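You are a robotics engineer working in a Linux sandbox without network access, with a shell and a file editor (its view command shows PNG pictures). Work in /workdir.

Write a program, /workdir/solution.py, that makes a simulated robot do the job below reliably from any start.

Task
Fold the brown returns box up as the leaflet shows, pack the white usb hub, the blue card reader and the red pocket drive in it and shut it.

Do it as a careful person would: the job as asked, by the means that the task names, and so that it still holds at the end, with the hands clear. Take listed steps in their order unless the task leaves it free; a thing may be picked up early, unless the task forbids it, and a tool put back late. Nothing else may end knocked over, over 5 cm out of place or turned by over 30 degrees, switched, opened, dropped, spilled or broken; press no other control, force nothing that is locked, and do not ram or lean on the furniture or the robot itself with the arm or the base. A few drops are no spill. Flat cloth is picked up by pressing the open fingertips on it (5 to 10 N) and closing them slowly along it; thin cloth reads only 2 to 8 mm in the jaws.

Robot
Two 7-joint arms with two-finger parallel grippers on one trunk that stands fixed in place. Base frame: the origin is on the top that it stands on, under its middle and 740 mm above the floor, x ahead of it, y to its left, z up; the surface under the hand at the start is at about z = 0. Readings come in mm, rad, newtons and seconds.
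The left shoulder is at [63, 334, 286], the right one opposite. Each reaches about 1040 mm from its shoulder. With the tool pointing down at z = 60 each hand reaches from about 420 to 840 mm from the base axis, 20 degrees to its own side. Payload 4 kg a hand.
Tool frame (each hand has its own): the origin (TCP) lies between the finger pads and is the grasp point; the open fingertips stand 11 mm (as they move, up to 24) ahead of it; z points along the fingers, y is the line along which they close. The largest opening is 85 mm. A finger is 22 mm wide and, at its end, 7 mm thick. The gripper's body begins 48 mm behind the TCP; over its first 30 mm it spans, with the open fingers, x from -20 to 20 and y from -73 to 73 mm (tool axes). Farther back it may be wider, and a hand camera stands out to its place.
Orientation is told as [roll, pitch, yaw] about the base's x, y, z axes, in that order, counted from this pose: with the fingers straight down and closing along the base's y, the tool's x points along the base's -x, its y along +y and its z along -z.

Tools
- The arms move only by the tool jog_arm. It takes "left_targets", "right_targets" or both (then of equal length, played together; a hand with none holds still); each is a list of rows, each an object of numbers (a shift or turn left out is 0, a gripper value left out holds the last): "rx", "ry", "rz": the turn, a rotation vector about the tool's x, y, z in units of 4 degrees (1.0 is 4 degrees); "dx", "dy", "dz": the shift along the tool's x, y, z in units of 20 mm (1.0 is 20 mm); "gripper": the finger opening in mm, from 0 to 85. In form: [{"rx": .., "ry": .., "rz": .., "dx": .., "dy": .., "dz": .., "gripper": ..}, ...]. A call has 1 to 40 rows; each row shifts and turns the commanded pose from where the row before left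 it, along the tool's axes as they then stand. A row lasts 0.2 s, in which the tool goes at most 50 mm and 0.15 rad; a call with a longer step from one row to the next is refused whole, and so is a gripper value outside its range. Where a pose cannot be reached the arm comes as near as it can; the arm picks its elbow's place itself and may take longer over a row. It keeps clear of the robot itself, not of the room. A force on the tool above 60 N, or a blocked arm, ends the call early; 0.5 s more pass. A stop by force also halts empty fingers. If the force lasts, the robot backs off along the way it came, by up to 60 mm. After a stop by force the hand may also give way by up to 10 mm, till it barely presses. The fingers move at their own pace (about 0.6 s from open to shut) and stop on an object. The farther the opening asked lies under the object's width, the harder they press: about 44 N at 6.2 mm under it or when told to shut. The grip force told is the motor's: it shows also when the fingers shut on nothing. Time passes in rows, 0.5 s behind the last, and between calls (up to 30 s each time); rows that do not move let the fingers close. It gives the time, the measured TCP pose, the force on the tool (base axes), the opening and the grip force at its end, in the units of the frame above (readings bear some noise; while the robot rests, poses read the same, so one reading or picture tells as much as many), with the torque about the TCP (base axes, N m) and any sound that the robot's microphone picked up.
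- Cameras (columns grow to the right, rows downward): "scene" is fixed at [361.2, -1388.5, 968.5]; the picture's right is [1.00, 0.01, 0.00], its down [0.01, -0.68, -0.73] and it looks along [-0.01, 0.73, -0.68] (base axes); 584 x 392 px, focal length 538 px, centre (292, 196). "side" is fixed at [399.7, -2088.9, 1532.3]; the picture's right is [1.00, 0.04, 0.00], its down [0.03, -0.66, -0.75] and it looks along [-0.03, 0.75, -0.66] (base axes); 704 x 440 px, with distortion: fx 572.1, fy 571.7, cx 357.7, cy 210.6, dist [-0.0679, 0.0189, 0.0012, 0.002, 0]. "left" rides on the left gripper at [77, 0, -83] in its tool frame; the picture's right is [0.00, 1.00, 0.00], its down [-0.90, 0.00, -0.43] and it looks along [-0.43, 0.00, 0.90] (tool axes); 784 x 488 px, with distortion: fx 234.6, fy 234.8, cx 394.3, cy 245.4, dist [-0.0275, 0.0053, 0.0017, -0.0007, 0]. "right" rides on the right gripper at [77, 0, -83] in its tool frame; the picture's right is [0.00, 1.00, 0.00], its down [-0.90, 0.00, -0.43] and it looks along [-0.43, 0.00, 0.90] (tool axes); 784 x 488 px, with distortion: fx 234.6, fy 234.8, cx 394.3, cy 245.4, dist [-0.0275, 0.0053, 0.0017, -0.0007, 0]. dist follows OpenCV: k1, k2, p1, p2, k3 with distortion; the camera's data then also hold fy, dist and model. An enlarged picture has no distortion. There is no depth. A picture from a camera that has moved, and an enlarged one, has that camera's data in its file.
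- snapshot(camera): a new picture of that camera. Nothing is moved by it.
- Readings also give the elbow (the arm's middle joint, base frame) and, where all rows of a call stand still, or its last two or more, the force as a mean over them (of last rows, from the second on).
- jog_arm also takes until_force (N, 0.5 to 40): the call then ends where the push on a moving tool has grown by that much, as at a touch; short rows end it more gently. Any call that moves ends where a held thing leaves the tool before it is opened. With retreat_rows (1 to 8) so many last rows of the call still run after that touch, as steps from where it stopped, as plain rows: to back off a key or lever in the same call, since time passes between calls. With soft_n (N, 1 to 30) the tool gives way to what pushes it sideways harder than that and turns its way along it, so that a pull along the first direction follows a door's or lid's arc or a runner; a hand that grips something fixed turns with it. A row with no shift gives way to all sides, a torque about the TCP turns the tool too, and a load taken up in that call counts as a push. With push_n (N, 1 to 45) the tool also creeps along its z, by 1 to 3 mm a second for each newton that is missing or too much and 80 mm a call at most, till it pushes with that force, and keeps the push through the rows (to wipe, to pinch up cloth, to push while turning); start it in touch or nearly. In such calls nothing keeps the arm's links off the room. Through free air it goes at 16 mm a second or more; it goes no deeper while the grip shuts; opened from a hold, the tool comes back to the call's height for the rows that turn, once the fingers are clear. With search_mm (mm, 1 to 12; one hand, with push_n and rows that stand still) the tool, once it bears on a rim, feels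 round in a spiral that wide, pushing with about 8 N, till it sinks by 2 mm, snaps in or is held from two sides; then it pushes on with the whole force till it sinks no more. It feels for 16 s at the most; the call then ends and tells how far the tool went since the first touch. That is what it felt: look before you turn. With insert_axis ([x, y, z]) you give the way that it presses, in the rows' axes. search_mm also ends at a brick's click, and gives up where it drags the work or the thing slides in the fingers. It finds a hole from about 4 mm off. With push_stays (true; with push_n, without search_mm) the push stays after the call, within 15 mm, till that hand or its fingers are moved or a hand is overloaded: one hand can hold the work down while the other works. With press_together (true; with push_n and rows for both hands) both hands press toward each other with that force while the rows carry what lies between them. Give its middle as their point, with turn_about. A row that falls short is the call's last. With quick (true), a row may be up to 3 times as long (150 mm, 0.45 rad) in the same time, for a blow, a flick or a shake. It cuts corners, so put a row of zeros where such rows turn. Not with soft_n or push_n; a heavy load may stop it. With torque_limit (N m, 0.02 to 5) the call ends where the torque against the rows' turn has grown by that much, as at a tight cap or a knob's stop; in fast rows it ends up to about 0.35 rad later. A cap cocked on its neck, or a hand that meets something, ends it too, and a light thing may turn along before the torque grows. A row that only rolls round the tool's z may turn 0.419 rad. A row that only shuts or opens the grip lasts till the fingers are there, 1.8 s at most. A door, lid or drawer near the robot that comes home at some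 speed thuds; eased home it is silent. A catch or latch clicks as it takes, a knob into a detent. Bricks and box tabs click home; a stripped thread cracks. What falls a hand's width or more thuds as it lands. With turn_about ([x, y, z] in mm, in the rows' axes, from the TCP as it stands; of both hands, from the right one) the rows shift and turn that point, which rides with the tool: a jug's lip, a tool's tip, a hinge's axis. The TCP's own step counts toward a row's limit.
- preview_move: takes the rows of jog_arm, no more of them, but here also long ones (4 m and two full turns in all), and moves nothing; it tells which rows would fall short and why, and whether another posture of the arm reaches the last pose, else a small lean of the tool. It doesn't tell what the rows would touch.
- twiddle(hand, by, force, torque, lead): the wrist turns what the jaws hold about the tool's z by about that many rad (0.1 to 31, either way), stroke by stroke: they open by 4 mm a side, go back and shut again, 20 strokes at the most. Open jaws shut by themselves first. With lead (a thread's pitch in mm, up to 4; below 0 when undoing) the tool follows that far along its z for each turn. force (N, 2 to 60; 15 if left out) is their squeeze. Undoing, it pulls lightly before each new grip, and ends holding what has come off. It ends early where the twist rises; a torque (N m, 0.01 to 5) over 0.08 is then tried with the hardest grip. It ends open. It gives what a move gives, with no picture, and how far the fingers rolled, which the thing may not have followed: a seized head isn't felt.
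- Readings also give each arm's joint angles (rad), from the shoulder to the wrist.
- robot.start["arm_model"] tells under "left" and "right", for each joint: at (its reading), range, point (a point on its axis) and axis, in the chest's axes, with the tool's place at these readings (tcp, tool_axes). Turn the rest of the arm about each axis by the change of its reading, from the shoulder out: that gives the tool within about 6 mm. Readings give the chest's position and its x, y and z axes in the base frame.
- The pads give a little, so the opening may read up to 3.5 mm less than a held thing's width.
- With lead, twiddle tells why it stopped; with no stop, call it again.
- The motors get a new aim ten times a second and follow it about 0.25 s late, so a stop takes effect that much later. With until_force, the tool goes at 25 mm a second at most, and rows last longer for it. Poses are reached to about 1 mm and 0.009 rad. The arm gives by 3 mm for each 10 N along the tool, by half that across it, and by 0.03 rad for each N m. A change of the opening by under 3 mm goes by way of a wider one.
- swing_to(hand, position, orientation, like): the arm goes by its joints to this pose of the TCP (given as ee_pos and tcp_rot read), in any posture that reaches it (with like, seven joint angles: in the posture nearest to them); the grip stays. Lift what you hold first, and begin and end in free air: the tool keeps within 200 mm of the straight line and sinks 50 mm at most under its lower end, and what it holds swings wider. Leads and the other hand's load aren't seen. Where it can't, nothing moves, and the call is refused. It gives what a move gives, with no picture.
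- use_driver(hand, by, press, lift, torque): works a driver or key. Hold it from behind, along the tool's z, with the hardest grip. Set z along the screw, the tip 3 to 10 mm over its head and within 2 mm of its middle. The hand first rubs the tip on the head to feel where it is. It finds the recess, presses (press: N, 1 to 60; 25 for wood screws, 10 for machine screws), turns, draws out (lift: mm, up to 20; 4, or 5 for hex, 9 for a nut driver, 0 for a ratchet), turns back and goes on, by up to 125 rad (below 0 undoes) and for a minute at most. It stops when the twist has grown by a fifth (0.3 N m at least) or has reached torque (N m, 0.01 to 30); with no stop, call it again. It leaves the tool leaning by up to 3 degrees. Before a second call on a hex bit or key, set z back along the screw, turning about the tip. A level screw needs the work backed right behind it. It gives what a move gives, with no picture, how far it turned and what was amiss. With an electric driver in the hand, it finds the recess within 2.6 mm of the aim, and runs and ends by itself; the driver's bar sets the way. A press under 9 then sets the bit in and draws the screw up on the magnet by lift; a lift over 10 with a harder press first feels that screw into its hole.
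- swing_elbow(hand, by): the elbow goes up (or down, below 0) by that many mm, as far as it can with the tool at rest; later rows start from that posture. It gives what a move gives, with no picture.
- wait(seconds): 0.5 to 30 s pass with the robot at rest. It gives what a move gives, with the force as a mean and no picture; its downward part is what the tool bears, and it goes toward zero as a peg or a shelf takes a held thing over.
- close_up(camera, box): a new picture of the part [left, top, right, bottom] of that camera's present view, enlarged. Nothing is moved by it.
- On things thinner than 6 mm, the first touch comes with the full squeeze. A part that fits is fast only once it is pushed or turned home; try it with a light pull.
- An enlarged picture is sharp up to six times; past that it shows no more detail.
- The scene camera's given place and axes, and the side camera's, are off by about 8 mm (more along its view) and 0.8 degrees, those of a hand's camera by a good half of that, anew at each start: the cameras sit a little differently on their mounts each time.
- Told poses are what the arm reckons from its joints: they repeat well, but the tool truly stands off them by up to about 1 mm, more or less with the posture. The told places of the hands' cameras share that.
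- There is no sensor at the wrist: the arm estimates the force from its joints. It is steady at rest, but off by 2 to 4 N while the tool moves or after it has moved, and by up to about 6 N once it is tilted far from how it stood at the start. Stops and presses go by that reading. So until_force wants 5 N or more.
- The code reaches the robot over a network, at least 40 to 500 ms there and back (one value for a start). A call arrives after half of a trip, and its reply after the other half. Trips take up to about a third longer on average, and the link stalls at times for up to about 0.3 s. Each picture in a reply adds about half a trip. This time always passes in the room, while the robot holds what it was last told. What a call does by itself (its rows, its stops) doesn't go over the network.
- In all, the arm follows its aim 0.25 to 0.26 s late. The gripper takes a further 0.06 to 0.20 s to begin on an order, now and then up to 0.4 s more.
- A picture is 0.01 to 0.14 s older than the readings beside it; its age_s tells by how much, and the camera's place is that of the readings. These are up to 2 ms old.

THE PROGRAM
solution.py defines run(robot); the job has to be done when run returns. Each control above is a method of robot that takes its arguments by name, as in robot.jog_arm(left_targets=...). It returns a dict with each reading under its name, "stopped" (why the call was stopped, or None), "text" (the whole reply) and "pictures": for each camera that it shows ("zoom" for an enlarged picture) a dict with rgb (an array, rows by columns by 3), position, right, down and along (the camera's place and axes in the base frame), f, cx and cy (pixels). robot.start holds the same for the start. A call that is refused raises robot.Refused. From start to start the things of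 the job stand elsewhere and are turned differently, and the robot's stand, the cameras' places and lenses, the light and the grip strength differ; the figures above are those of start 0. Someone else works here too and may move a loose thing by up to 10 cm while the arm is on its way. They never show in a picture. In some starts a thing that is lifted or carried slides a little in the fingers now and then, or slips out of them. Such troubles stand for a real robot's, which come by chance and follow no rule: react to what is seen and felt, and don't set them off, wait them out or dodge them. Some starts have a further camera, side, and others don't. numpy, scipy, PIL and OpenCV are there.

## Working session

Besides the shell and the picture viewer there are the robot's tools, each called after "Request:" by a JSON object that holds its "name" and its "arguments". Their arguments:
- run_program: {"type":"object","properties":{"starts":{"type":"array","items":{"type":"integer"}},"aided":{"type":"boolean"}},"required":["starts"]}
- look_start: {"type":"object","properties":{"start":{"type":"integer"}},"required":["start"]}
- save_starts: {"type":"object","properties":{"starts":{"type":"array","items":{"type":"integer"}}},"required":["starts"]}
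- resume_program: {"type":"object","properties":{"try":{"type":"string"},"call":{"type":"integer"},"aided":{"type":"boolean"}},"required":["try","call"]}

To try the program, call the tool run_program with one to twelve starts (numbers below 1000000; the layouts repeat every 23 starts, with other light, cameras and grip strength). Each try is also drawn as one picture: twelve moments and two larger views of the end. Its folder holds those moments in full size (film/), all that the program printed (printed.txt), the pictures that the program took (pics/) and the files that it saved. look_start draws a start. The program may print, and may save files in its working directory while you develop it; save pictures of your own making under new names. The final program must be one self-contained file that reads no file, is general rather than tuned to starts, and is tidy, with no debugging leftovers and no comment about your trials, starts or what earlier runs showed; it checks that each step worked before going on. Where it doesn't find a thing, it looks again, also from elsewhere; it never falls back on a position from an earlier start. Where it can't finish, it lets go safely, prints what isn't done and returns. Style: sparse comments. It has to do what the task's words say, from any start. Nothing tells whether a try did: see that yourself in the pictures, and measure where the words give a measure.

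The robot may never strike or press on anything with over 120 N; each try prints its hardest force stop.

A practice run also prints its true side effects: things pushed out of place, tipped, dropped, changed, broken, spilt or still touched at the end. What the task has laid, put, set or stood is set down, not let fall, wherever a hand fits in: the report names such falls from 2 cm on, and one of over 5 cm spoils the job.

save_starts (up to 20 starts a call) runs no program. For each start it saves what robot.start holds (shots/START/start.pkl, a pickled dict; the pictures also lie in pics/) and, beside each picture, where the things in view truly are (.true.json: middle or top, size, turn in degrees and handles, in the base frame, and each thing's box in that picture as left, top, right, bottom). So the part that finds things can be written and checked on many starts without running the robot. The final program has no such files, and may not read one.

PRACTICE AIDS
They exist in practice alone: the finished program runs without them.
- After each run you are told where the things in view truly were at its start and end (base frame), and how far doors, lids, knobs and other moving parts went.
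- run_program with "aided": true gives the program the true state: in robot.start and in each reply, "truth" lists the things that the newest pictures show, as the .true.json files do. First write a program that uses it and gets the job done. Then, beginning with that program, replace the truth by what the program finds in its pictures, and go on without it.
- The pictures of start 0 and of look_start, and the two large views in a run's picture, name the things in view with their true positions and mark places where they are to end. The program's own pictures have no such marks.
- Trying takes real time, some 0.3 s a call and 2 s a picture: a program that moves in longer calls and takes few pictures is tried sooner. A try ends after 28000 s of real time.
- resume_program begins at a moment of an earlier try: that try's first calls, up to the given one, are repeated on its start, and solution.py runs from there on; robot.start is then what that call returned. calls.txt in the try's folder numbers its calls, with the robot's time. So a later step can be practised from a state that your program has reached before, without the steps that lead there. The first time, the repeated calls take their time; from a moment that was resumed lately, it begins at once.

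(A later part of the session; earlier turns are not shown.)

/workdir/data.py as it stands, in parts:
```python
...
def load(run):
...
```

```bash
cd /workdir && wc -l src/* && cat src/h_job.py
```

```text
   106 src/a_geom.py
   112 src/b_arm.py
    81 src/c_blank.py
   267 src/d_cell.py
   531 src/e_folds.py
   148 src/f_plan.py
   222 src/g1_view.py
   241 src/g2_eyes.py
   396 src/h_job.py
  2104 total


class Job(Eyes):
    def pin(self, hand, T, force):
        """Holds the card down with shut fingers, which would creep aside if the arm's give were not allowed for."""
        self.touch(hand, T)
        z = T[:3, 2]
        soft = .3 + .8 * (1 - z[2] ** 2)
        force = min(force, 17 / soft)
        self.move(hand, [shift(*.8 * force * (.8 * z[2] * z * (1, 1, 0) - soft * EZ)) @ self.aim[hand]], pace=(3, .1))
        while self.press(hand, force):
            force -= 5
            if force < 12:
                raise Failed('the %s hand cannot hold the card down' % hand)

    def clasp(self, hand, width):
        held = self.grip(hand, 0)
        self.trace('clasp', hand)
        if not max(width - 6, .8) < held < width + 5:
            raise Failed('the %s hand holds %.0f mm in place of %.0f' % (hand, held, width))

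    def scoop(self, hand, frame, scoop, first, last, preload=6):
        """Pushes a panel round from the first angle to the last; tells its crease's frame as it was felt."""
        frame = raised(frame, self.touch(hand, frame @ scoop.at_edge(-scoop.outside)))
        if first > scoop.lifted + 3:
            first, lag = max(first - 10, scoop.lifted), 3
            self.move(hand, [frame @ shift(15) @ scoop.push(first), frame @ scoop.push(first, lag)], pace=(8, .1))
        else:
            first, inset, lag = scoop.lifted, 0, 0
            self.move(hand, [raised(frame @ scoop.at_edge(-scoop.outside), .3), raised(frame @ scoop.at_edge(0), -.5)],
                      pace=(3, .1))
            while lag < preload:
                inset += preload + 1.5 - lag
                if inset > preload + 16:
                    raise Failed('the %s hand feels no edge' % hand)
                self.move(hand, [raised(frame @ scoop.at_edge(inset), -2)], pace=(2.5, .1))
                lag = frame[:3, 0] @ (self.pose(hand)[:3, 3] - self.aim[hand][:3, 3])
            self.trace('edge', hand, inset, lag)
            frame = frame @ shift(lag - inset)
            self.move(hand, [frame @ T for T in scoop.lift(lag)], pace=(2, .03))
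        angles = np.linspace(first, last, 2 + int(5 * (last - first) / scoop.LEANING))
        self.move(hand, [frame @ scoop.push(a, lag) for a in angles[1:]], pace=(6, .05))
        return frame

    def make(self, fold):
        margin, *choice = self.team(fold, self.box)
        if margin <= 0:
            raise Failed('the hands cannot get at the box where it lies')
        hand, i, Q, hold, H = choice
        holder = other(hand)
        self.trace('team', None, margin, hand, i, hold[-1][:3, 3], hold[-1][:3, 2] * 10)
        self.travel_both({hand: (self.box @ fold.ways[i, 0], Q[0]), holder: (self.box @ hold[0], H[0])})
        self.grip(hand, fold.opening)
        self.grip(holder, fold.hold_opening)
        self.glance(holder)
        seen = self.glance(hand)
        fold.take_hold(self, holder, self.box @ hold)
        self.box = self.glance(hand) @ inv(seen) @ self.box
        self.expected = fold.result
        fold.perform(self, hand, fold.variants[i])
        fold.let_go(self, holder)

    def retreat(self):
        """Lets go and draws the hands back from the box."""
        for hand in sorted(HANDS, key=lambda h: self.asked[h] == 0 and self.opening(h) < 1):
            self.aim[hand] = self.pose(hand)
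            if self.asked[hand] == 0 and self.opening(hand) > 1:
                self.attempt(hand, [self.aim[hand]], min(85, self.opening(hand) + 18))
            if self.aim[hand][2, 3] < 130:
                self.attempt(hand, [raised(self.aim[hand], 130 - self.aim[hand][2, 3])], pace=(12, .1))
            balls = placed_spheres(self.aim[hand], self.opening(hand))
            if self.box is not None and panel_gap(*balls, PANELS, self.box, self.folds, fingers=True) < 5:
                self.attempt(hand, [self.aim[hand] @ shift(z=-70)], pace=(12, .1))

    def handles(self):
        """Poses in which a hand holds the box, each with what speaks against it and the thickness between the fingers;
        the plain ones first, then all."""
        walls, tray = [s for s in (1, -1) if self.folds['side', s] > 80], self.folds['inner'] > 80
        if not walls:
            points = [(0, y) for y in (40, -30, -120, 110, 200)] + symmetric([(85, -40), (85, 40), (55, 235)])
            found = [(touching((x, y, BOARD), turn(EZ, spin) @ leaning(lean, 0), -EZ, 85), abs(x) / 20 + abs(lean) / 5, 0)
                     for x, y in points for spin in range(0, 360, 45) for lean in (0, 22, -22)]
        else:
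            found = [(panel_frame(('side', s), self.folds) @ turn(EZ, lean, (s * 150, y, 0)) @
                      tool((s * 158, y, BOARD / 2), -s * EX, spin * EY), 4 * tray + 5 * (abs(lean) > 25), BOARD)
                     for s in walls for y in (0, 35, -35) for lean in (0, 20, -20, 40, -40) for spin in (1, -1)]
        if tray:
            found += [(T, 5 * (abs(T[0, 2]) > .5), 9.5) for _, T in wall_grips((0, 45, -45), (0, 25, -25, 45, -45))[0]]
        found = [handle for handle in found if not handle[1] or not walls or
                 panel_gap(*placed_spheres(handle[0], 35), PANELS, np.eye(4), self.folds) > 20]
        return [handle for handle in found if not handle[1]], found

    def sliding(self, path):
        """The best way for one hand to slide the box along the path, or along a first part of it."""
        counts, options = {len(path) * k // 6 for k in range(1, 7)}, []
        for handles, more in zip(self.handles(), ((), (2, 3, 5))):
            poses, costs, thickness = map(np.array, zip(*handles))
            opening, costs = 35 if thickness[0] else 85, costs + np.linalg.norm(poses[:, :2, 3] - MIDDLE[:2], axis=1) / 30
            overs = poses @ shift(z=-75) if thickness[0] else raised(poses, 110)
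            for count in sorted((n for n in counts.union(more) if 1 < n <= len(path)), reverse=True):
                ways = np.array([[path[0] @ over, *(path[:count] @ at), path[count - 1] @ over] for over, at in zip(overs, poses)])
                best = self.choose(ways, opening, costs=costs)
                if best:
                    merit, hand, i, Q = best
                    if merit > 8:
                        return hand, ways[i], Q, opening, thickness[i]
                    options.append((merit, hand, ways[i], Q, opening, thickness[i]))
        if not options:
            raise Failed('no hand can slide the box')
        return max(options, key=lambda option: option[0])[1:]

    def slide(self, path):
        hand, way, Q, opening, thickness = self.sliding(path)
        self.trace('slide', None, hand, len(way) - 2, len(path), thickness, (inv(path[0]) @ way[1])[:3, 3], way[1][:3, 2] * 10, self.rate(hand, way[None], opening)[1].max())
        path = path[:len(way) - 2]
        self.begin(hand, way[0], Q, opening, placed(path, outline_points(self.folds)).reshape(-1, 3) + 60 * EZ)
        self.glance(hand)
        if thickness:
            self.move(hand, way[1:2])
            self.clasp(hand, thickness)
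            self.move(hand, way[2:-1], pace=(20, .1), holding=True)
            self.grip(hand, opening)
        else:
            self.drag(hand, way[1:-1], 12)
        self.relocate(path[-1])
        self.move(hand, way[-1:])
        self.overlook()

    def around(self, name, P, box, folds):
        """Distances from the points to each panel and to each of the other items."""
        blocks = [(box @ panel_frame(panel, folds), *BOUNDS[panel]) for panel in PANELS]
        for item in set(self.items) - {name}:
            length, width, height, _ = ITEMS[item]
            blocks.append((self.items[item], (-length / 2, -width / 2, 0), (length / 2, width / 2, height)))
        return np.array([block_distance(P, *block) for block in blocks])

    def knuckle_gap(self, name, poses, opening, box, folds):
        C, r = placed_spheres(poses, opening)
        return (self.around(name, C[..., r > 15, :], box, folds) - r[r > 15]).min((0, -1))

    def grip_margins(self, name, place, box, folds, picking=True):
        """For each hand and each grip on an item in this place; to pick it, the fingers need room beside it."""
        width, takes = ITEMS[name][1], place @ item_grips(name)[0]
        reach = [self.rate(hand, takes, width + 22)[1].reshape(3, -1).max(0) for hand in HANDS]
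        margins = np.minimum(reach, panel_gap(*placed_spheres(takes, width + 22), PANELS, box, folds).min(1))
        if not picking:
            return margins
        margins = np.minimum(margins, 2 + 2 * self.knuckle_gap(name, takes, width + 22, box, folds).min(1))
        fingers = placed(takes[:, 1], np.array([(0, s * (width / 2 + out), tip(width) - 13) for s in (1, -1) for out in (4, 15)]))
        return np.where(self.around(name, fingers, box, folds).min((0, 2)) < 10, -9, margins)

    def carrying(self, name, start, goal, box, folds):
        """The best way for a hand to take an item from the start to the goal, as choose tells it, and the way."""
        width, ends, (grips, prices) = ITEMS[name][1], [goal, goal @ turn(EZ, 180)], item_grips(name)
        at_start = self.grip_margins(name, start, box, folds)
        if max(start[2, 3], goal[2, 3]) > 1 and folds['back'] > 20:
            at_start[:, 6:] = -9
        fits = np.array([np.minimum(at_start, self.grip_margins(name, end, box, folds, False)).max(0) for end in ends])
        outline = apply(box, outline_points(folds))
        tall, t, ways, costs = outline[outline[:, 2] > 10], np.linspace(0, 1, 13), [], []
        for (k, end), (bulge, high) in product(enumerate(ends), [(b, 0) for b in (0, 130, -130, 260, -260)] + [(0, 1)]):
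            aside = np.cross(unit(end[:3, 3] - start[:3, 3] + 1e-3), EZ) * bulge
            path = [shift(*aside * np.sin(np.pi * u)) @ T for u, T in zip(t, [start] + between(start, end, 12))]
            near = [tall[np.linalg.norm(tall[:, :2] - T[:2, 3], axis=1) < 150, 2] for T in path]
            heights = [max(z.max() * (high and 0 < u < 1) + 35, 75) if len(z) else 30 for z, u in zip(near, t)]
            path = list(map(raised, path, heights))
            P = placed(np.array(path), footprint(name))
            gaps = np.min([self.table_gap(P.mean(1)) - 10, leaflet_distance(P, self.leaflet).min(1), self.stand_gap(P).min(1)], 0)
            for i in np.argsort(prices - fits[k] + 99 * (fits[k] < 3))[:5]:
                if fits[k, i] > 3 and gaps.min() > min(gaps[0], gaps[-1], 35) - 3:
                    ways.append([*(start @ grips[i]), *(path @ grips[i, 1]), *(end @ grips[i, ::-1])])
                    costs.append(abs(bulge) / 25 + 40 * high + prices[i] + apart(start, end)[1])
        if ways:
            ways, costs = np.array(ways), np.array(costs)
            C, r = placed_spheres(ways[:, 2:-2], width)
            clear = panel_gap(C, r, PANELS, box, folds, fingers=True).min(1) > 3
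            costs += 2 * np.maximum(0, 25 - (leaflet_distance(C, self.leaflet) - r).min((1, 2)))
            best = clear.any() and self.choose(ways[clear], width + 22, costs=costs[clear])
            if best:
                return *best, ways[clear][best[2]]

    def set_down(self, hand, over, T):
        """Lowers what the hand holds, and tries a little to the side where it meets something too early."""
        for aside in (0, 7, -7, 14, -14, 0):
            along = shift(*unit(T[:3, 0] * (1, 1, 0)) * aside)
            self.move(hand, [along @ over], holding=True)
            stopped = self.attempt(hand, [along @ raised(T, -3)], pace=(4, .1), holding=True, until_force=5)
            self.trace('down', hand, aside, stopped and stopped[:40])
            if self.pose(hand)[2, 3] < T[2, 3] + 11 or 'left the tool' in (stopped or ''):
                return
            self.move(hand, [along @ over], holding=True)
        raise Failed('there is no room to set the item down')

    def put_back(self, hand, way):
        """Takes what the hand holds back along the way; failing that, sets it down where it is."""
        passed = np.argmin([apart(T, self.pose(hand))[0] for T in way[2:-2]])
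        try:
            self.move(hand, way[2 + passed:1:-1], pace=(22, .12), holding=True)
            self.set_down(hand, way[2], way[1])
        except Failed:
            low = raised(self.aim[hand], way[1, 2, 3] - 3 - self.aim[hand][2, 3])
            self.attempt(hand, [low], pace=(4, .1), holding=True, until_force=5)

    def transfer(self, name, goal):
        width, before = ITEMS[name][1], self.items[name]
        _, hand, _, Q, way = self.carrying(name, before, goal, self.box, self.folds)
        self.trace('transfer', None, name, hand, before[:2, 3], goal[:2, 3])
        self.begin(hand, way[0], Q, width + 22)
        if not self.spot(name, hand):
            return
        way[:3] = self.items[name] @ inv(before) @ way[:3]
        self.move(hand, [way[0], raised(way[1], 25)])
        if self.attempt(hand, way[1:2], pace=(5, .1), until_force=8):
            self.shunned.append((hand, Q[0]))
            if len(self.shunned) > 1:
                self.move(hand, way[:1])
                self.nudge(name)
            raise Failed('the %s hand met something beside the %s' % (hand, name))
        self.clasp(hand, width)
        in_hand = inv(self.aim[hand]) @ self.items[name]
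        try:
            for part in np.array_split(way[2:-2], 3):
                self.move(hand, part, pace=(22, .12), holding=True)
            self.glance(hand)
            self.set_down(hand, way[-3], way[-2])
        except Failed as trouble:
            print('Trouble:', trouble)
            if self.opening(hand) > width - 6:
                self.put_back(hand, way)
        self.items[name] = raised(flat(*numbers(self.aim[hand] @ in_hand)), goal[2, 3])
        self.grip(hand, width + 10)
        self.leave(hand, 35)
        self.spot(name, hand)
        if np.linalg.norm(self.items[name][:2, 3] - goal[:2, 3]) > 25 or all(map(self.packed, ITEMS)):
            self.overlook()

    def nudge(self, name, goals=None):
        """Drags an item by its top to one of the goals; by default, to where the fingers can get round it."""
        (length, width, height, _), start = ITEMS[name], self.items[name]
        eases = [0]
        if goals is None:
            goals = [start @ shift(*apply(turn(EZ, bearing), far * EX)) for far in (40, 75, 115) for bearing in range(0, 360, 30)]
            eases = [self.grip_margins(name, T, self.box, self.folds).max() - apart(start, T)[0] / 12 for T in goals]
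        core = slab(symmetric([(length / 2 - 5, 5 - width / 2), (length / 2 - 5, width / 2 - 5)]), 2, 6)[:, 1]
        pads = [(0, 0)] + [(u * (length / 2 - 13), v * (width / 2 - 9)) for u, v in product((1, -1), (0, 1, -1))]
        grips, prices = map(np.array, presses(pads, height))
        options = []
        for ease, goal in sorted(zip(eases, goals), key=lambda pair: -pair[0]):
            path = np.array([start] + between(start, shift(*goal[:3, 3] - start[:3, 3]) @ start, 12))
            P = placed(path, core)
            gaps = np.array([*self.around(name, P, self.box, self.folds), self.stand_gap(P), self.table_gap(P) - 10,
                             leaflet_distance(P, self.leaflet) - 20]).min(-1)
            if len(options) < 6 and (gaps > np.minimum(gaps[:, :1], 14) - 2.5).all():
                ways = np.array([[start @ over, *(path[::4] @ on), path[-1] @ over] for over, on in grips])
                tight = np.maximum(0, 5 - self.knuckle_gap(name, ways, 0, self.box, self.folds).min(1))
                best = self.choose(ways, 0, PANELS, prices + 4 * tight)
                if best:
                    options.append((ease + min(best[0], 10) / 2, best[1], best[3], ways[best[2]], path[-1]))
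        if not options:
            raise Failed('the hands cannot get at the %s' % name)
        _, hand, Q, way, end = max(options, key=lambda option: option[0])
        self.trace('nudge', None, name, hand, start[:2, 3], end[:2, 3], way[1, :3, 2] * 10)
        self.begin(hand, way[0], Q, 60)
        if self.spot(name, hand):
            self.grip(hand, 0)
            self.drag(hand, shift(*self.items[name][:3, 3] - start[:3, 3]) @ way[1:-1], 9)
            self.items[name] = end
            self.move(hand, [raised(self.aim[hand], 20), way[-1]], [0, 60])
            self.spot(name, hand)

    def swept(self, places, folds, fold=None):
        """Points of the table under the box in these places, and under the hand that makes the fold in the last."""
        edge = np.concatenate([apply(panel_frame(name, folds), part[:, 0]) for name, part in CARD])
        points = [placed(places, MIDDLE + k * (edge - MIDDLE)).reshape(-1, 3) for k in (1, .7, .4)]
        if fold:
            C, r = placed_spheres(places[-1] @ fold.ways, fold.opening)
            points += [(C + r[:, None] * apply(turn(EZ, a), EX))[C[..., 2] < r + 25] for a in range(0, 360, 45)]
        return np.concatenate(points)[:, :2]

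    def coming(self, steps, places):
        """Points of the table that will be needed once the box is in the first of the places."""
        points = []
        for fold, place, after in zip(steps, places, places[1:] + places[-1:]):
            points.append(self.swept(place[None], fold.folds, fold))
            if after is not place:
                folds = {**fold.folds, **fold.result}
                points.append(self.swept(self.box_path(place, after, folds), folds))
        return np.concatenate(points)

    def set_aside(self, name, now, later, box, folds):
        """Takes an item clear of the points needed now; if possible, also of those needed later, and to a spot from
        which it can be packed into the box."""
        if self.grip_margins(name, self.items[name], self.box, self.folds).max() < 6:
            return self.nudge(name)
        frame, half = self.table
        goals = np.array([flat(*p[:2], yaw_of(frame) + yaw) for p in spots(frame, half, 20) for yaw in (0, 90)])
        P = placed(goals, footprint(name))
        others = np.concatenate([apply(T, footprint(n)) for n, T in self.items.items() if n != name])
        free = np.min([cKDTree(now).query(P[..., :2])[0] - 18, cKDTree(others).query(P)[0] - 35, self.table_gap(P) - 15,
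                       leaflet_distance(P, self.leaflet) - 45, self.stand_gap(P) - 25], (0, 2))
        goals, P, free = goals[free > 0], P[free > 0], free[free > 0]
        upright = (goals[:, None, None] @ item_grips(name)[0][:2]).reshape(-1, 2, 4, 4)
        ease = np.max([self.rate(hand, upright, 70, swivels=(0,))[1].reshape(-1, 2) for hand in HANDS], (0, 2))
        lasting, middle = cKDTree(np.vstack([now, later])).query(P[..., :2])[0].min(1), goals[:, :3, 3]
        merit = np.interp(lasting, (10, 18, 35), (0, 500, 700)) + np.interp(ease, (-9, 5, 30), (0, 600, 900)) + \
            8 * np.minimum(free, 20) - np.linalg.norm(middle - self.items[name][:3, 3], axis=1)
        slot, tried, options = box @ shift(*ITEMS[name][3], BOARD), [np.linalg.norm(middle - self.items[name][:3, 3], axis=1)], []
        for i in np.argsort(-merit):
            if len(tried) < 50 and min(far[i] for far in tried) > 40 + len(tried):
                tried.append(np.linalg.norm(middle - middle[i], axis=1))
                there = self.carrying(name, self.items[name], goals[i], self.box, self.folds)
                if there:
                    onward = (self.carrying(name, goals[i], slot, box, folds) or [-99])[0]
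                    options.append((merit[i] / 20 + there[0] + onward, i))
                    if min(there[0], onward) > 0:
                        break
        if options:
            self.transfer(name, goals[max(options)[1]])
        else:
            self.nudge(name)

    def bring(self, steps, places):
        """Clears the items out of the way and slides the box to its place for the first of the steps."""
        wanted, stuck = min(self.team(steps[0], places[0])[0] - 4, 15), False
        for _ in range(14):
            before, off = self.box, self.distance(self.box, places[0])
            there = off < 12 or off < (90 if stuck else 45) and self.team(steps[0], self.box)[0] > wanted
            path = self.box[None] if there else self.box_path(self.box, places[0], self.folds)
            if stuck and not there:
                path = self.with_detour(path)
            now = self.swept(path, self.folds, steps[0])
            room = {name: cKDTree(now).query(apply(T, footprint(name))[:, :2])[0].min()
                    for name, T in self.items.items() if not self.packed(name)}
            if min(room.values(), default=99) < 10:
                self.set_aside(min(room, key=room.get), now, self.coming(steps, places), places[-1], steps[-1].folds)
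            elif there:
                return
            else:
                self.slide(path)
                stuck = self.distance(before, self.box) < 20
        raise Failed('the box does not get to its place')

    def pack(self):
        for _ in range(10):
            name = next((name for name in ITEMS if not self.packed(name)), None)
            if name is None:
                return
            slot = self.box @ shift(*ITEMS[name][3], BOARD)
            if self.carrying(name, self.items[name], slot, self.box, self.folds):
                self.transfer(name, slot)
            elif apart(self.items[name], slot)[0] < 40:
                self.nudge(name, [slot])
            else:
                under = self.swept(self.box[None], self.folds)
                self.set_aside(name, under, under, self.box, self.folds)
        raise Failed('not all items are in the box')

    def work(self, steps, places):
        close_views = []
        for k, fold in enumerate(steps):
            self.earlier, self.shunned = self.folds, []
            for attempt in range(6):
                self.leeway = 10 + 3 * attempt
                fold.refit(self.folds)
                if self.team(fold, places[k], 22)[0] < 4:
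                    with suppress(Failed):
                        places[k:] = self.plan(steps[k:])
                try:
                    self.bring(steps[k:], places[k:])
                    close_views = close_views or self.calibrate((1, 1, .6, .6))
                    if fold is steps[-1]:
                        self.pack()
                    self.make(fold)
                except Failed as trouble:
                    print('Trouble:', trouble)
                    self.retreat()
                self.overlook()
                if fold.done(self):
                    break
            else:
                raise Failed('the %s is not folded' % (fold.name,))


def run(robot):
    job, steps = Job(robot), leaflet_steps()
    try:
        job.survey()
        job.work(steps, job.plan(steps))
    except (Failed, robot.Refused) as trouble:
        with suppress(robot.Refused):
            job.retreat()
        print('The job is not done:', trouble)
        print('Not folded:', [fold.name for fold in steps if not fold.done(job)])
        print('Not packed:', [name for name in ITEMS if not job.packed(name)])
    else:
        print('The box is folded, packed and shut.')
```

```bash
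cd /workdir && ls; ls -d */076* 2>/dev/null; cat lg; D=$(ls -d */076_start323); ls $D; cat $D/printed.txt | tail -30 | cut -c1-250; cat src/g2_eyes.py
```

```text
__pycache__
bak
data.py
dev.py
dry.py
e1.py
e_tmp.py
ed.py
geo.py
kin.py
lay.png
lay2.py
lg
m
mk.sh
mont.py
off.py
ops.py
ortho.py
p1.py
p10.py
p2.py
p3.py
p4.py
p5.py
p6.py
p7.py
p8.py
p9.py
pics
q1.py
q2.py
q3.py
q4.py
q5.py
reg.py
runs
shots
solution.py
src
start0
t.py
t2.py
t3.py
t4.py
t5.py
t6.py
tint.py
truth.py
und.py
v
xlib.py
runs/076_start323
#!/bin/bash
# lg run from to : compact log
sed 's/np.int64(\(-\?[0-9]*\))/\1/g; s/np.float64(\(-\?[0-9.]*\))/\1/g' runs/$1/printed.txt | awk -v a=${2:-0} -v b=${3:-99999} '/^#/{n=substr($1,2)+0} n>=a&&n<=b' | sed -E 's/^(#[0-9]+) t[0-9]+ r[0-9]+ +/\1 /; s/  +/ /g' | cut -c1-${W:-170}
calls.txt
film
film.png
pics
printed.txt
shots.pkl
solution.py
state_21.pkl
#72 t238 r383   ! stopped in row 2 (left hand): the held thing left the tool; the commanded pose is now the  
#75 t243 r390   look err[0.8 1.2 -0.6] (185, 0) | true (390 562 94.0) 
#75 t243 r394 slide left 7 7 0 [-0.  40.  13.9] [  0.   0. -10.] 35.0
#77 t251 r402   glance l err[1.0 1.4 -0.7] held err[0.8 1.2 -0.6] (128, 0)
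#82 t263 r415   ! stopped in row 2 (left hand): the held thing left the tool; the commanded pose is now the  
#85 t267 r422   look err[1.5 0.7 0.1] (199, 0) | true (394 565 101.0) 
#85 t267 r426 slide left 6 6 0 [ 0.  40.  13.9] [  0.   0. -10.] 35.0
#87 t276 r432   glance l err[1.5 1.4 -0.0] held err[1.5 0.7 0.1] (127, 1)
#92 t286 r444   ! stopped in row 2 (left hand): the held thing left the tool; the commanded pose is now the  
#95 t291 r451   look err[1.6 0.5 0.0] (198, 0) | true (398 571 108.0) 
#95 t291 r455 slide left 5 5 0 [-0.  40.  13.9] [  0.   0. -10.] 35.0
#97 t300 r463   glance l err[1.5 0.9 -0.1] held err[1.6 0.5 0.0] (134, 0)
#102 t310 r475   ! stopped in row 2 (left hand): the held thing left the tool; the commanded pose is now the  
#105 t314 r480   look err[1.2 0.7 0.3] (198, 0) | true (398 574 112.0) 
#105 t314 r481 calibrate: box err[1.2 0.7 0.3] wall (array([ 1., -0.]), 649.0017342067015) leaflet err[38.2 -46.8 -4.5]
#122 t383 r547 calibrated 8 err[0.7 0.0 0.5] [0. 0. 0. 0. 0. 0.] [-2.7 -4.3 -8.3 -0.5 -0.2  0.2] [ 1.4  2.1 -6.6 -0.   0.2 -0. ] [0. 0. 0. 0. 0. 0.]
#122 t383 r547 team 35.0 left 2 [-34.6  37.9  27.7] [ 3.5 -6.1 -7.1]
#127 t400 r564   glance r err[2.2 -1.1 0.3] held err[0.7 0.0 0.5] (132, 0)
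#128 t400 r566   glance l err[1.9 1.6 0.2] held err[0.7 0.0 0.5] (106, 0)
#133 t409 r582   glance l err[2.0 1.3 0.2] held err[1.7 -1.0 0.5] (105, 0)
#138 t417 r595     edge 7.5 7.3 l tip [163.   21.2   0.2] F [12.6 -2.   3.6] op 39.5 true (397 575 112.0) 
#141 t427 r617     angle 133.4 135 l tip [80.7 21.  29.4] F [ 4.8 -1.3  3. ] op 39.5 true (397 575 112.0) side+=134
#143 t429 r622     angle 141.4 149 l tip [77.  20.7 25.3] F [7.3 0.8 9.8] op 40.0 true (398 575 112.0) ear+-=-13 side+=141 ear++=-13
#145 t430 r625     angle 144.9 153.7 l tip [75.3 20.7 23.6] F [ 6.4  0.9 12.1] op 40.5 true (398 575 112.0) ear+-=-21 side+=144 ear++=-21
#147 t451 r655     waited l tip [74.5 20.5 21.9] F [ 6.4 -0.5 10.9] op 40.0 true (398 575 112.0) ear+-=-28 side+=147 ear++=-28
#150 t458 r665     drift 28.8 mm 1.4 deg over 91 mm 0 deg leave [ 1.4  1.2  0.3  0.9  0.2  0.4 -0.7]
#154 t466 r676   look err[0.1 1.5 0.3] (213, 2) side+ 89/88 ear+- -14/-14 ear++ -13/-13 | true (396 572 112.0) ear+-=-14 side+=88 ear++=-13
#154 t466 r676 == step 1 side- place (392 582 134.9)
#154 t466 r676 STOP
#154 t466 r676 memory 263 cpu 190


CAMERA = np.array([77., 0., -83.])


class Sight(Planner):
    """Makes out the things in the pictures."""

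    def __init__(self, robot):
        super().__init__(robot)
        self.tints = {camera: [] for camera in robot.start['pictures']}
        self.mounts = {camera: np.zeros(6) for camera in robot.start['pictures']}
        self.earlier, self.expected, self.former, self.leeway = dict(FLAT), {}, {}, 10

    def body(self):
        parts = [self.balls(hand) for hand in HANDS]
        parts += [(np.linspace(a, b, 16), np.full(16, size)) for a, b, size in MAST]
        return tuple(map(np.concatenate, zip(*parts)))

    def shoot(self, camera):
        picture = self.note(self.robot.snapshot(camera=camera))['pictures'][camera]
        view = View(picture, self.tints[camera], self.mounts[camera], self.body())
        if self.table:
            view.over_table = view.covered(TABLE.slabs(numbers(self.table[0], *self.table[1] - 15)))
        return view

    def find_table(self, views, slack):
        P = spots(np.eye(4), (1500, 1500), 10)
        votes = sum(view.at(view.colours['table'] * 2 - view.colours['off'], P) for view in views)
        mask = cv2.morphologyEx((votes > 0).reshape(300, 300).astype('u1'), cv2.MORPH_OPEN, np.ones((4, 4), 'u1'))
        count, labels = cv2.connectedComponents(cv2.dilate(mask, np.ones((35, 35), 'u1')))
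        if count < 2:
            return False
        top = (labels * mask).ravel() == 1 + np.argmax(np.bincount(labels[mask > 0])[1:])
        centre, size, yaw = cv2.minAreaRect(P[top, :2].astype('f4'))
        x = TABLE.fit(views, np.array([*centre, yaw, *np.divide(size, 2)]), np.array([20, 20, 3, 20, 20]),
                      np.maximum(slack, (50, 30, 16, 8)))
        self.table = flat(*x[:3]), x[3:]
        return True

    def find_leaflet(self, views, slack):
        """The wall runs along the table's edge behind it."""
        x = LEAFLET.best(views, LEAFLET.search(views, (), *self.table), np.array([30, 30, 10]), slack)
        if x is not None:
            self.leaflet, (frame, half) = flat(*x), self.table
            sides = [(s * frame[:2, k], s * frame[:2, k] @ frame[:2, 3] + half[k] + 10) for k in (0, 1) for s in (1, -1)]
            self.wall = max(sides, key=lambda side: side[0] @ self.leaflet[:2, 1])
        return x is not None

    def box_numbers(self):
        return numbers(self.box, *(self.folds[name] for name in CREASES))

    def find_box(self, views, before=None, slack=2):
        """Each crease lies somewhere between its angle before the present step and its expected one."""
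        was, last, now = (np.array([folds[name] for name in CREASES])
                          for folds in (self.earlier, before or self.folds, self.folds))
        moving = np.abs(now - was) > 6
        angles = [now] + [now + t * (was - now) * moving for t in (.5, 1, .25, .75, -.15) if moving.any()]
        angles += [last] if min(np.abs(last - a).max() for a in angles) > 6 else []
        spread = np.concatenate([(20, 20, 8), np.where(moving, 8, np.where(np.abs(now) > 3, 2, .3))])
        x = None
        if self.box is not None:
            x = BOX.best(views, [numbers(self.box, *a) for a in angles], spread, slack)
        if x is None:
            places = BOX.search(views, now, *self.table, count=4)
            x = BOX.best(views, [np.append(p[:3], a) for p in places for a in angles[:3]], spread, slack)
        if x is not None:
            self.relocate(flat(*x[:3]))
            self.folds = {'base': 0, **dict(zip(CREASES, x[3:]))}
        return x is not None

    def relocate(self, box):
        """What is packed goes with the box."""
        for name in filter(self.packed, ITEMS):
            self.items[name] = box @ inv(self.box) @ self.items[name]
        self.box = box

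    def find_item(self, name, views):
        """An item that is seen not to be in its place, and nowhere else, is forgotten."""
        shape, x = SHAPES[name], None
        standing = [part for part in BOX.slabs(self.box_numbers()) if part[..., 2].max() > 10]
        for view in views:
            leaflet = view.covered([apply(self.leaflet, part * (1.05, 1.1, 1.05)) for part in STAND])
            view.colours['white'] = view.colours['paper'] & ~leaflet
            view.colours['ground'] = (view.colours['table'] | view.colours['card']) & ~view.covered(standing) & ~leaflet
        for shade, spread in SHADES if name in self.items else ():
            self.former[name], guess = self.items[name], numbers(self.items[name], shade)
            x = shape.best(views, [guess], spread)
            if x is not None:
                break
            if not shape.contradicted(views, guess):
                return
        if x is None:
            self.items.pop(name, None)
            places = shape.search(views, (0,), *self.table)
            fits = (shape.best(views, [np.append(place[:3], shade) for place in places], spread) for shade, spread in SHADES)
            x = next((fit for fit in fits if fit is not None), None)
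        if x is not None:
            on_card = panel_gap(np.array([[*x[:2], 0]]), np.ones(1), PANELS, self.box, self.folds, fingers=True) < -10
            self.items[name] = raised(flat(*x[:3]), BOARD * on_card)

    def packed(self, name):
        if name not in self.items or self.folds['back'] < 20:
            return False
        return bool((np.abs(apply(inv(self.box) @ self.items[name], footprint(name))[:, :2] - (0, 4)) < (88, 72)).all())


class Eyes(Sight):
    """Takes the hands' cameras to where they see what is wanted."""

    def rise(self, hand):
        here, arm = self.pose(hand), self.arms[hand]
        inward = unit(arm.base - here[:3, 3] * (1, 1, 0))
        for height, back in product((180, 130, 80), (0, 60, 120, 180)):
            way = [raised(here, 70), shift(*inward * back + EZ * height) @ here]
            Q, room = arm.follow(np.array([way]), start=self.joints(hand))
            if room[0] > .15 and self.free_space(hand, Q[0]).min() > SAFE:
                return self.move(hand, way)

    def hover(self, points, height, earlier, hands=HANDS, offsets=None):
        """A view of the points from above, unlike those from the earlier poses; None if no hand gets one."""
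        centre = (points.min(0) + points.max(0)) / 2 * (1, 1, 0)
        if offsets is None:
            offsets = [0 * EX] + [apply(turn(EZ, bearing), EX * radius) for radius in (80, 170, 300) for bearing in range(0, 360, 45)]
        columns = [np.linspace(arm.base, arm.base + 300 * EZ, 8) for arm in self.arms.values()]
        columns = np.concatenate(columns + [np.linspace(a, b, 12) for a, b, _ in MAST[::2]])
        poses, costs = [], []
        for offset, azimuth in product(offsets, range(0, 360, 30)):
            eye = centre + offset + height * EZ
            aim = turn(np.cross(EZ, offset + 1e-6), np.degrees(np.arctan2(np.linalg.norm(offset), height)))
            poses.append(shift(*eye) @ aim @ leaning(8, azimuth) @ shift(*-CAMERA))
            x, y, z = apply(inv(poses[-1] @ shift(*CAMERA) @ turn(EY, -25.6)), points).T
            seen = (np.abs(y) < 1.5 * z) & (x < .95 * z) & (x > -.15 * z) & ~hidden(eye, points, columns, np.full(len(columns), 45))
            costs.append(np.linalg.norm(offset) / 6 + 100 * (1 - seen.mean()) +
                         sum(80 * np.exp(-np.dot(apart(poses[-1], T), (1 / 400, 1 / 1.2))) for T in earlier))
        best = self.choose(np.array(poses)[:, None], 85, PANELS, costs, hands)
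        if best is None:
            return None
        _, hand, i, Q = best
        earlier.append(poses[i])
        cone = np.concatenate([points + t * (apply(poses[i], CAMERA) - points) for t in (.1, .35, .6)])
        cone = cone[np.linalg.norm((cone - self.arms[other(hand)].base)[:, :2], axis=1) > 200]
        try:
            with suppress(Failed):
                self.make_way(other(hand), Q, points=cone)
            self.travel(hand, poses[i], Q[0])
            self.grip(hand, 85)
        except Failed as trouble:
            print('Trouble:', trouble)
            return None
        return self.shoot(hand)

    def box_views(self, hands=HANDS, scales=(1, 1, 1.2, 1.2, 1, 1.3), offsets=None):
        points, earlier = outline_points(self.folds), []
        height = 230 + .32 * np.ptp(points[:, 1]) + .6 * max(0, points[:, 2].max() - 60)
        views = (self.hover(apply(self.box, points), height * scale, earlier, hands, offsets) for scale in scales)
        return filter(None, views)

    def calibrate(self, scales):
        """Learns how the hands' cameras sit on their mounts, from views of the flat blank that have to agree."""
        spread, mounts = np.array([20, 20, 8] + [.01] * len(CREASES)), [self.mounts[hand] for hand in HANDS]
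        for _ in range(3):
            views = [view for hand in HANDS for view in self.box_views([hand], scales)]
            x = BOX.best(views, BOX.search(views, np.zeros(len(CREASES)), *self.table), spread, 12)
            if x is not None:
                x = BOX.fit(views, x, spread, (20, 12, 8, 6, 4, 3, 3), mounts)
                self.box = flat(*x[:3])
                if not any(BOX.contradicted([view], x) for view in views):
                    return views
        raise Failed('the views of the blank do not agree')

    def survey(self):
        for hand in HANDS:
            self.rise(hand)
        views = [self.shoot(camera) for camera in self.mounts]
        for spin in (40, -80, 0):
            if self.find_table(views, 25) and self.find_leaflet(views, 25) and self.find_box(views, slack=25):
                break
            if not spin:
                raise Failed('the table, the leaflet or the blank is not to be seen')
            for hand in HANDS:
                self.attempt(hand, [self.aim[hand] @ turn(EZ, spin)])
                views.append(self.shoot(hand))
        self.folds, self.wall = dict(FLAT), (self.wall[0], self.wall[1] - 40)
        views = [view for view in views if any(view.mount is self.mounts[hand] for hand in HANDS)] + self.calibrate((1, 1, 1))
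        self.find_table(views, 0)
        self.find_leaflet(views, 6)
        for name in ITEMS:
            self.find_item(name, views)
        self.hunt()

    def hunt(self):
        """Looks for the items whose place is not known, round where they last were and all over the table."""
        (frame, half), earlier = self.table, []
        along = np.eye(3)[np.argmax(half)] * half.max()
        near = [(T, 120) for name, T in self.former.items() if name not in self.items]
        wide = [(T, 200) for T in (self.box, *(frame @ shift(*k * along) for k in (.6, -.6, 0, .8, -.8)))]
        for centre, size in 2 * (2 * near + wide):
            lost = [name for name in ITEMS if name not in self.items]
            if not lost:
                return
            view = self.hover(spots(centre, (size, size), size / 2.5), 180 + size, earlier)
            for name in lost if view else ():
                self.find_item(name, [view])
        if len(self.items) < len(ITEMS):
            raise Failed('the %s is not to be seen' % ' or the '.join(set(ITEMS) - set(self.items)))

    def overlook(self):
        """Looks at the box, whose expected folds may or may not have been made, and at what lies around it."""
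        before, self.folds, self.expected = self.folds, {**self.folds, **self.expected}, {}
        aslant = [self.box[:3, :3] @ apply(turn(EZ, bearing), 280 * EX) for bearing in range(-20, 201, 20)]
        from_aside = list(islice(self.box_views(offsets=aslant), int(self.folds['lid'] > 60)))
        for view in self.box_views():
            if self.find_box([view, *from_aside], before) or from_aside and self.find_box([view], before):
                break
        else:
            raise Failed('the box is not to be made out')
        if LEAFLET.contradicted([view], numbers(self.leaflet), 10):
            self.find_leaflet([view], 6)
        for name in ITEMS:
            if not (self.packed(name) and self.folds['lid'] > 30):
                self.find_item(name, [view])
        self.hunt()

    def glance(self, hand):
        """The box's place as this hand sees it from where it is."""
        views = [self.shoot(hand)]
        if BOX.contradicted(views, self.box_numbers(), self.leeway):
            raise Failed('the box is not where it was')
        return flat(*BOX.fit(views, self.box_numbers(), np.array([2, 2, .6] + [.01] * len(CREASES)), (10, 6, 4, 3))[:3])

    def spot(self, name, hand):
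        """Looks for an item with the hand that is over it; tells whether it is still where it was."""
        before = self.items[name]
        self.find_item(name, [self.shoot(hand)])
        if name not in self.items:
            self.hunt()
            return False
        turned = (yaw_of(inv(before) @ self.items[name]) + 90) % 180 - 90
        self.items[name] = shift(*self.items[name][:3, 3] - before[:3, 3]) @ before @ turn(EZ, turned)
        return apart(before, self.items[name])[0] < 15 and abs(turned) < 15
```

```bash
cd /workdir && ls runs/076_start323/film runs/076_start323/pics | head -80; grep -n "leaflet err" dev.py; python3 - <<'E'
import pickle
s=pickle.load(open('runs/076_start323/shots.pkl','rb'))
print(type(s), len(s))
x=s[0] if isinstance(s,list) else list(s.items())[0]
print(type(x)); 
try: print([type(a) for a in x])
except Exception as e: print(e)
E
```

```text
runs/076_start323/film:
00_0s.png
01_13s.png
02_47s.png
03_103s.png
04_128s.png
05_165s.png
06_212s.png
07_253s.png
08_300s.png
09_397s.png
10_429s.png
11_466s.png

runs/076_start323/pics:
000_left.json
000_left.png
000_right.json
000_right.png
000_scene.json
000_scene.png
000_side.json
000_side.png
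004_scene.json
004_scene.png
005_right.json
005_right.png
006_left.json
006_left.png
007_side.json
007_side.png
010_left.json
010_left.png
013_left.json
013_left.png
016_left.json
016_left.png
020_right.json
020_right.png
024_right.json
024_right.png
028_right.json
028_right.png
032_right.json
032_right.png
046_left.json
046_left.png
050_right.json
050_right.png
059_left.json
059_left.png
062_left.json
062_left.png
071_left.json
071_left.png
074_left.json
074_left.png
083_left.json
083_left.png
086_left.json
086_left.png
095_left.json
095_left.png
097_left.json
097_left.png
107_left.json
107_left.png
109_left.json
109_left.png
118_left.json
118_left.png
121_left.json
121_left.png
129_left.json
129_left.png
132_left.json
132_left.png
134_left.json
134_left.png
136_left.json
<class 'tuple'> 2Traceback (most recent call last):
  File "<stdin>", line 4, in <module>
AttributeError: 'tuple' object has no attribute 'items'
```

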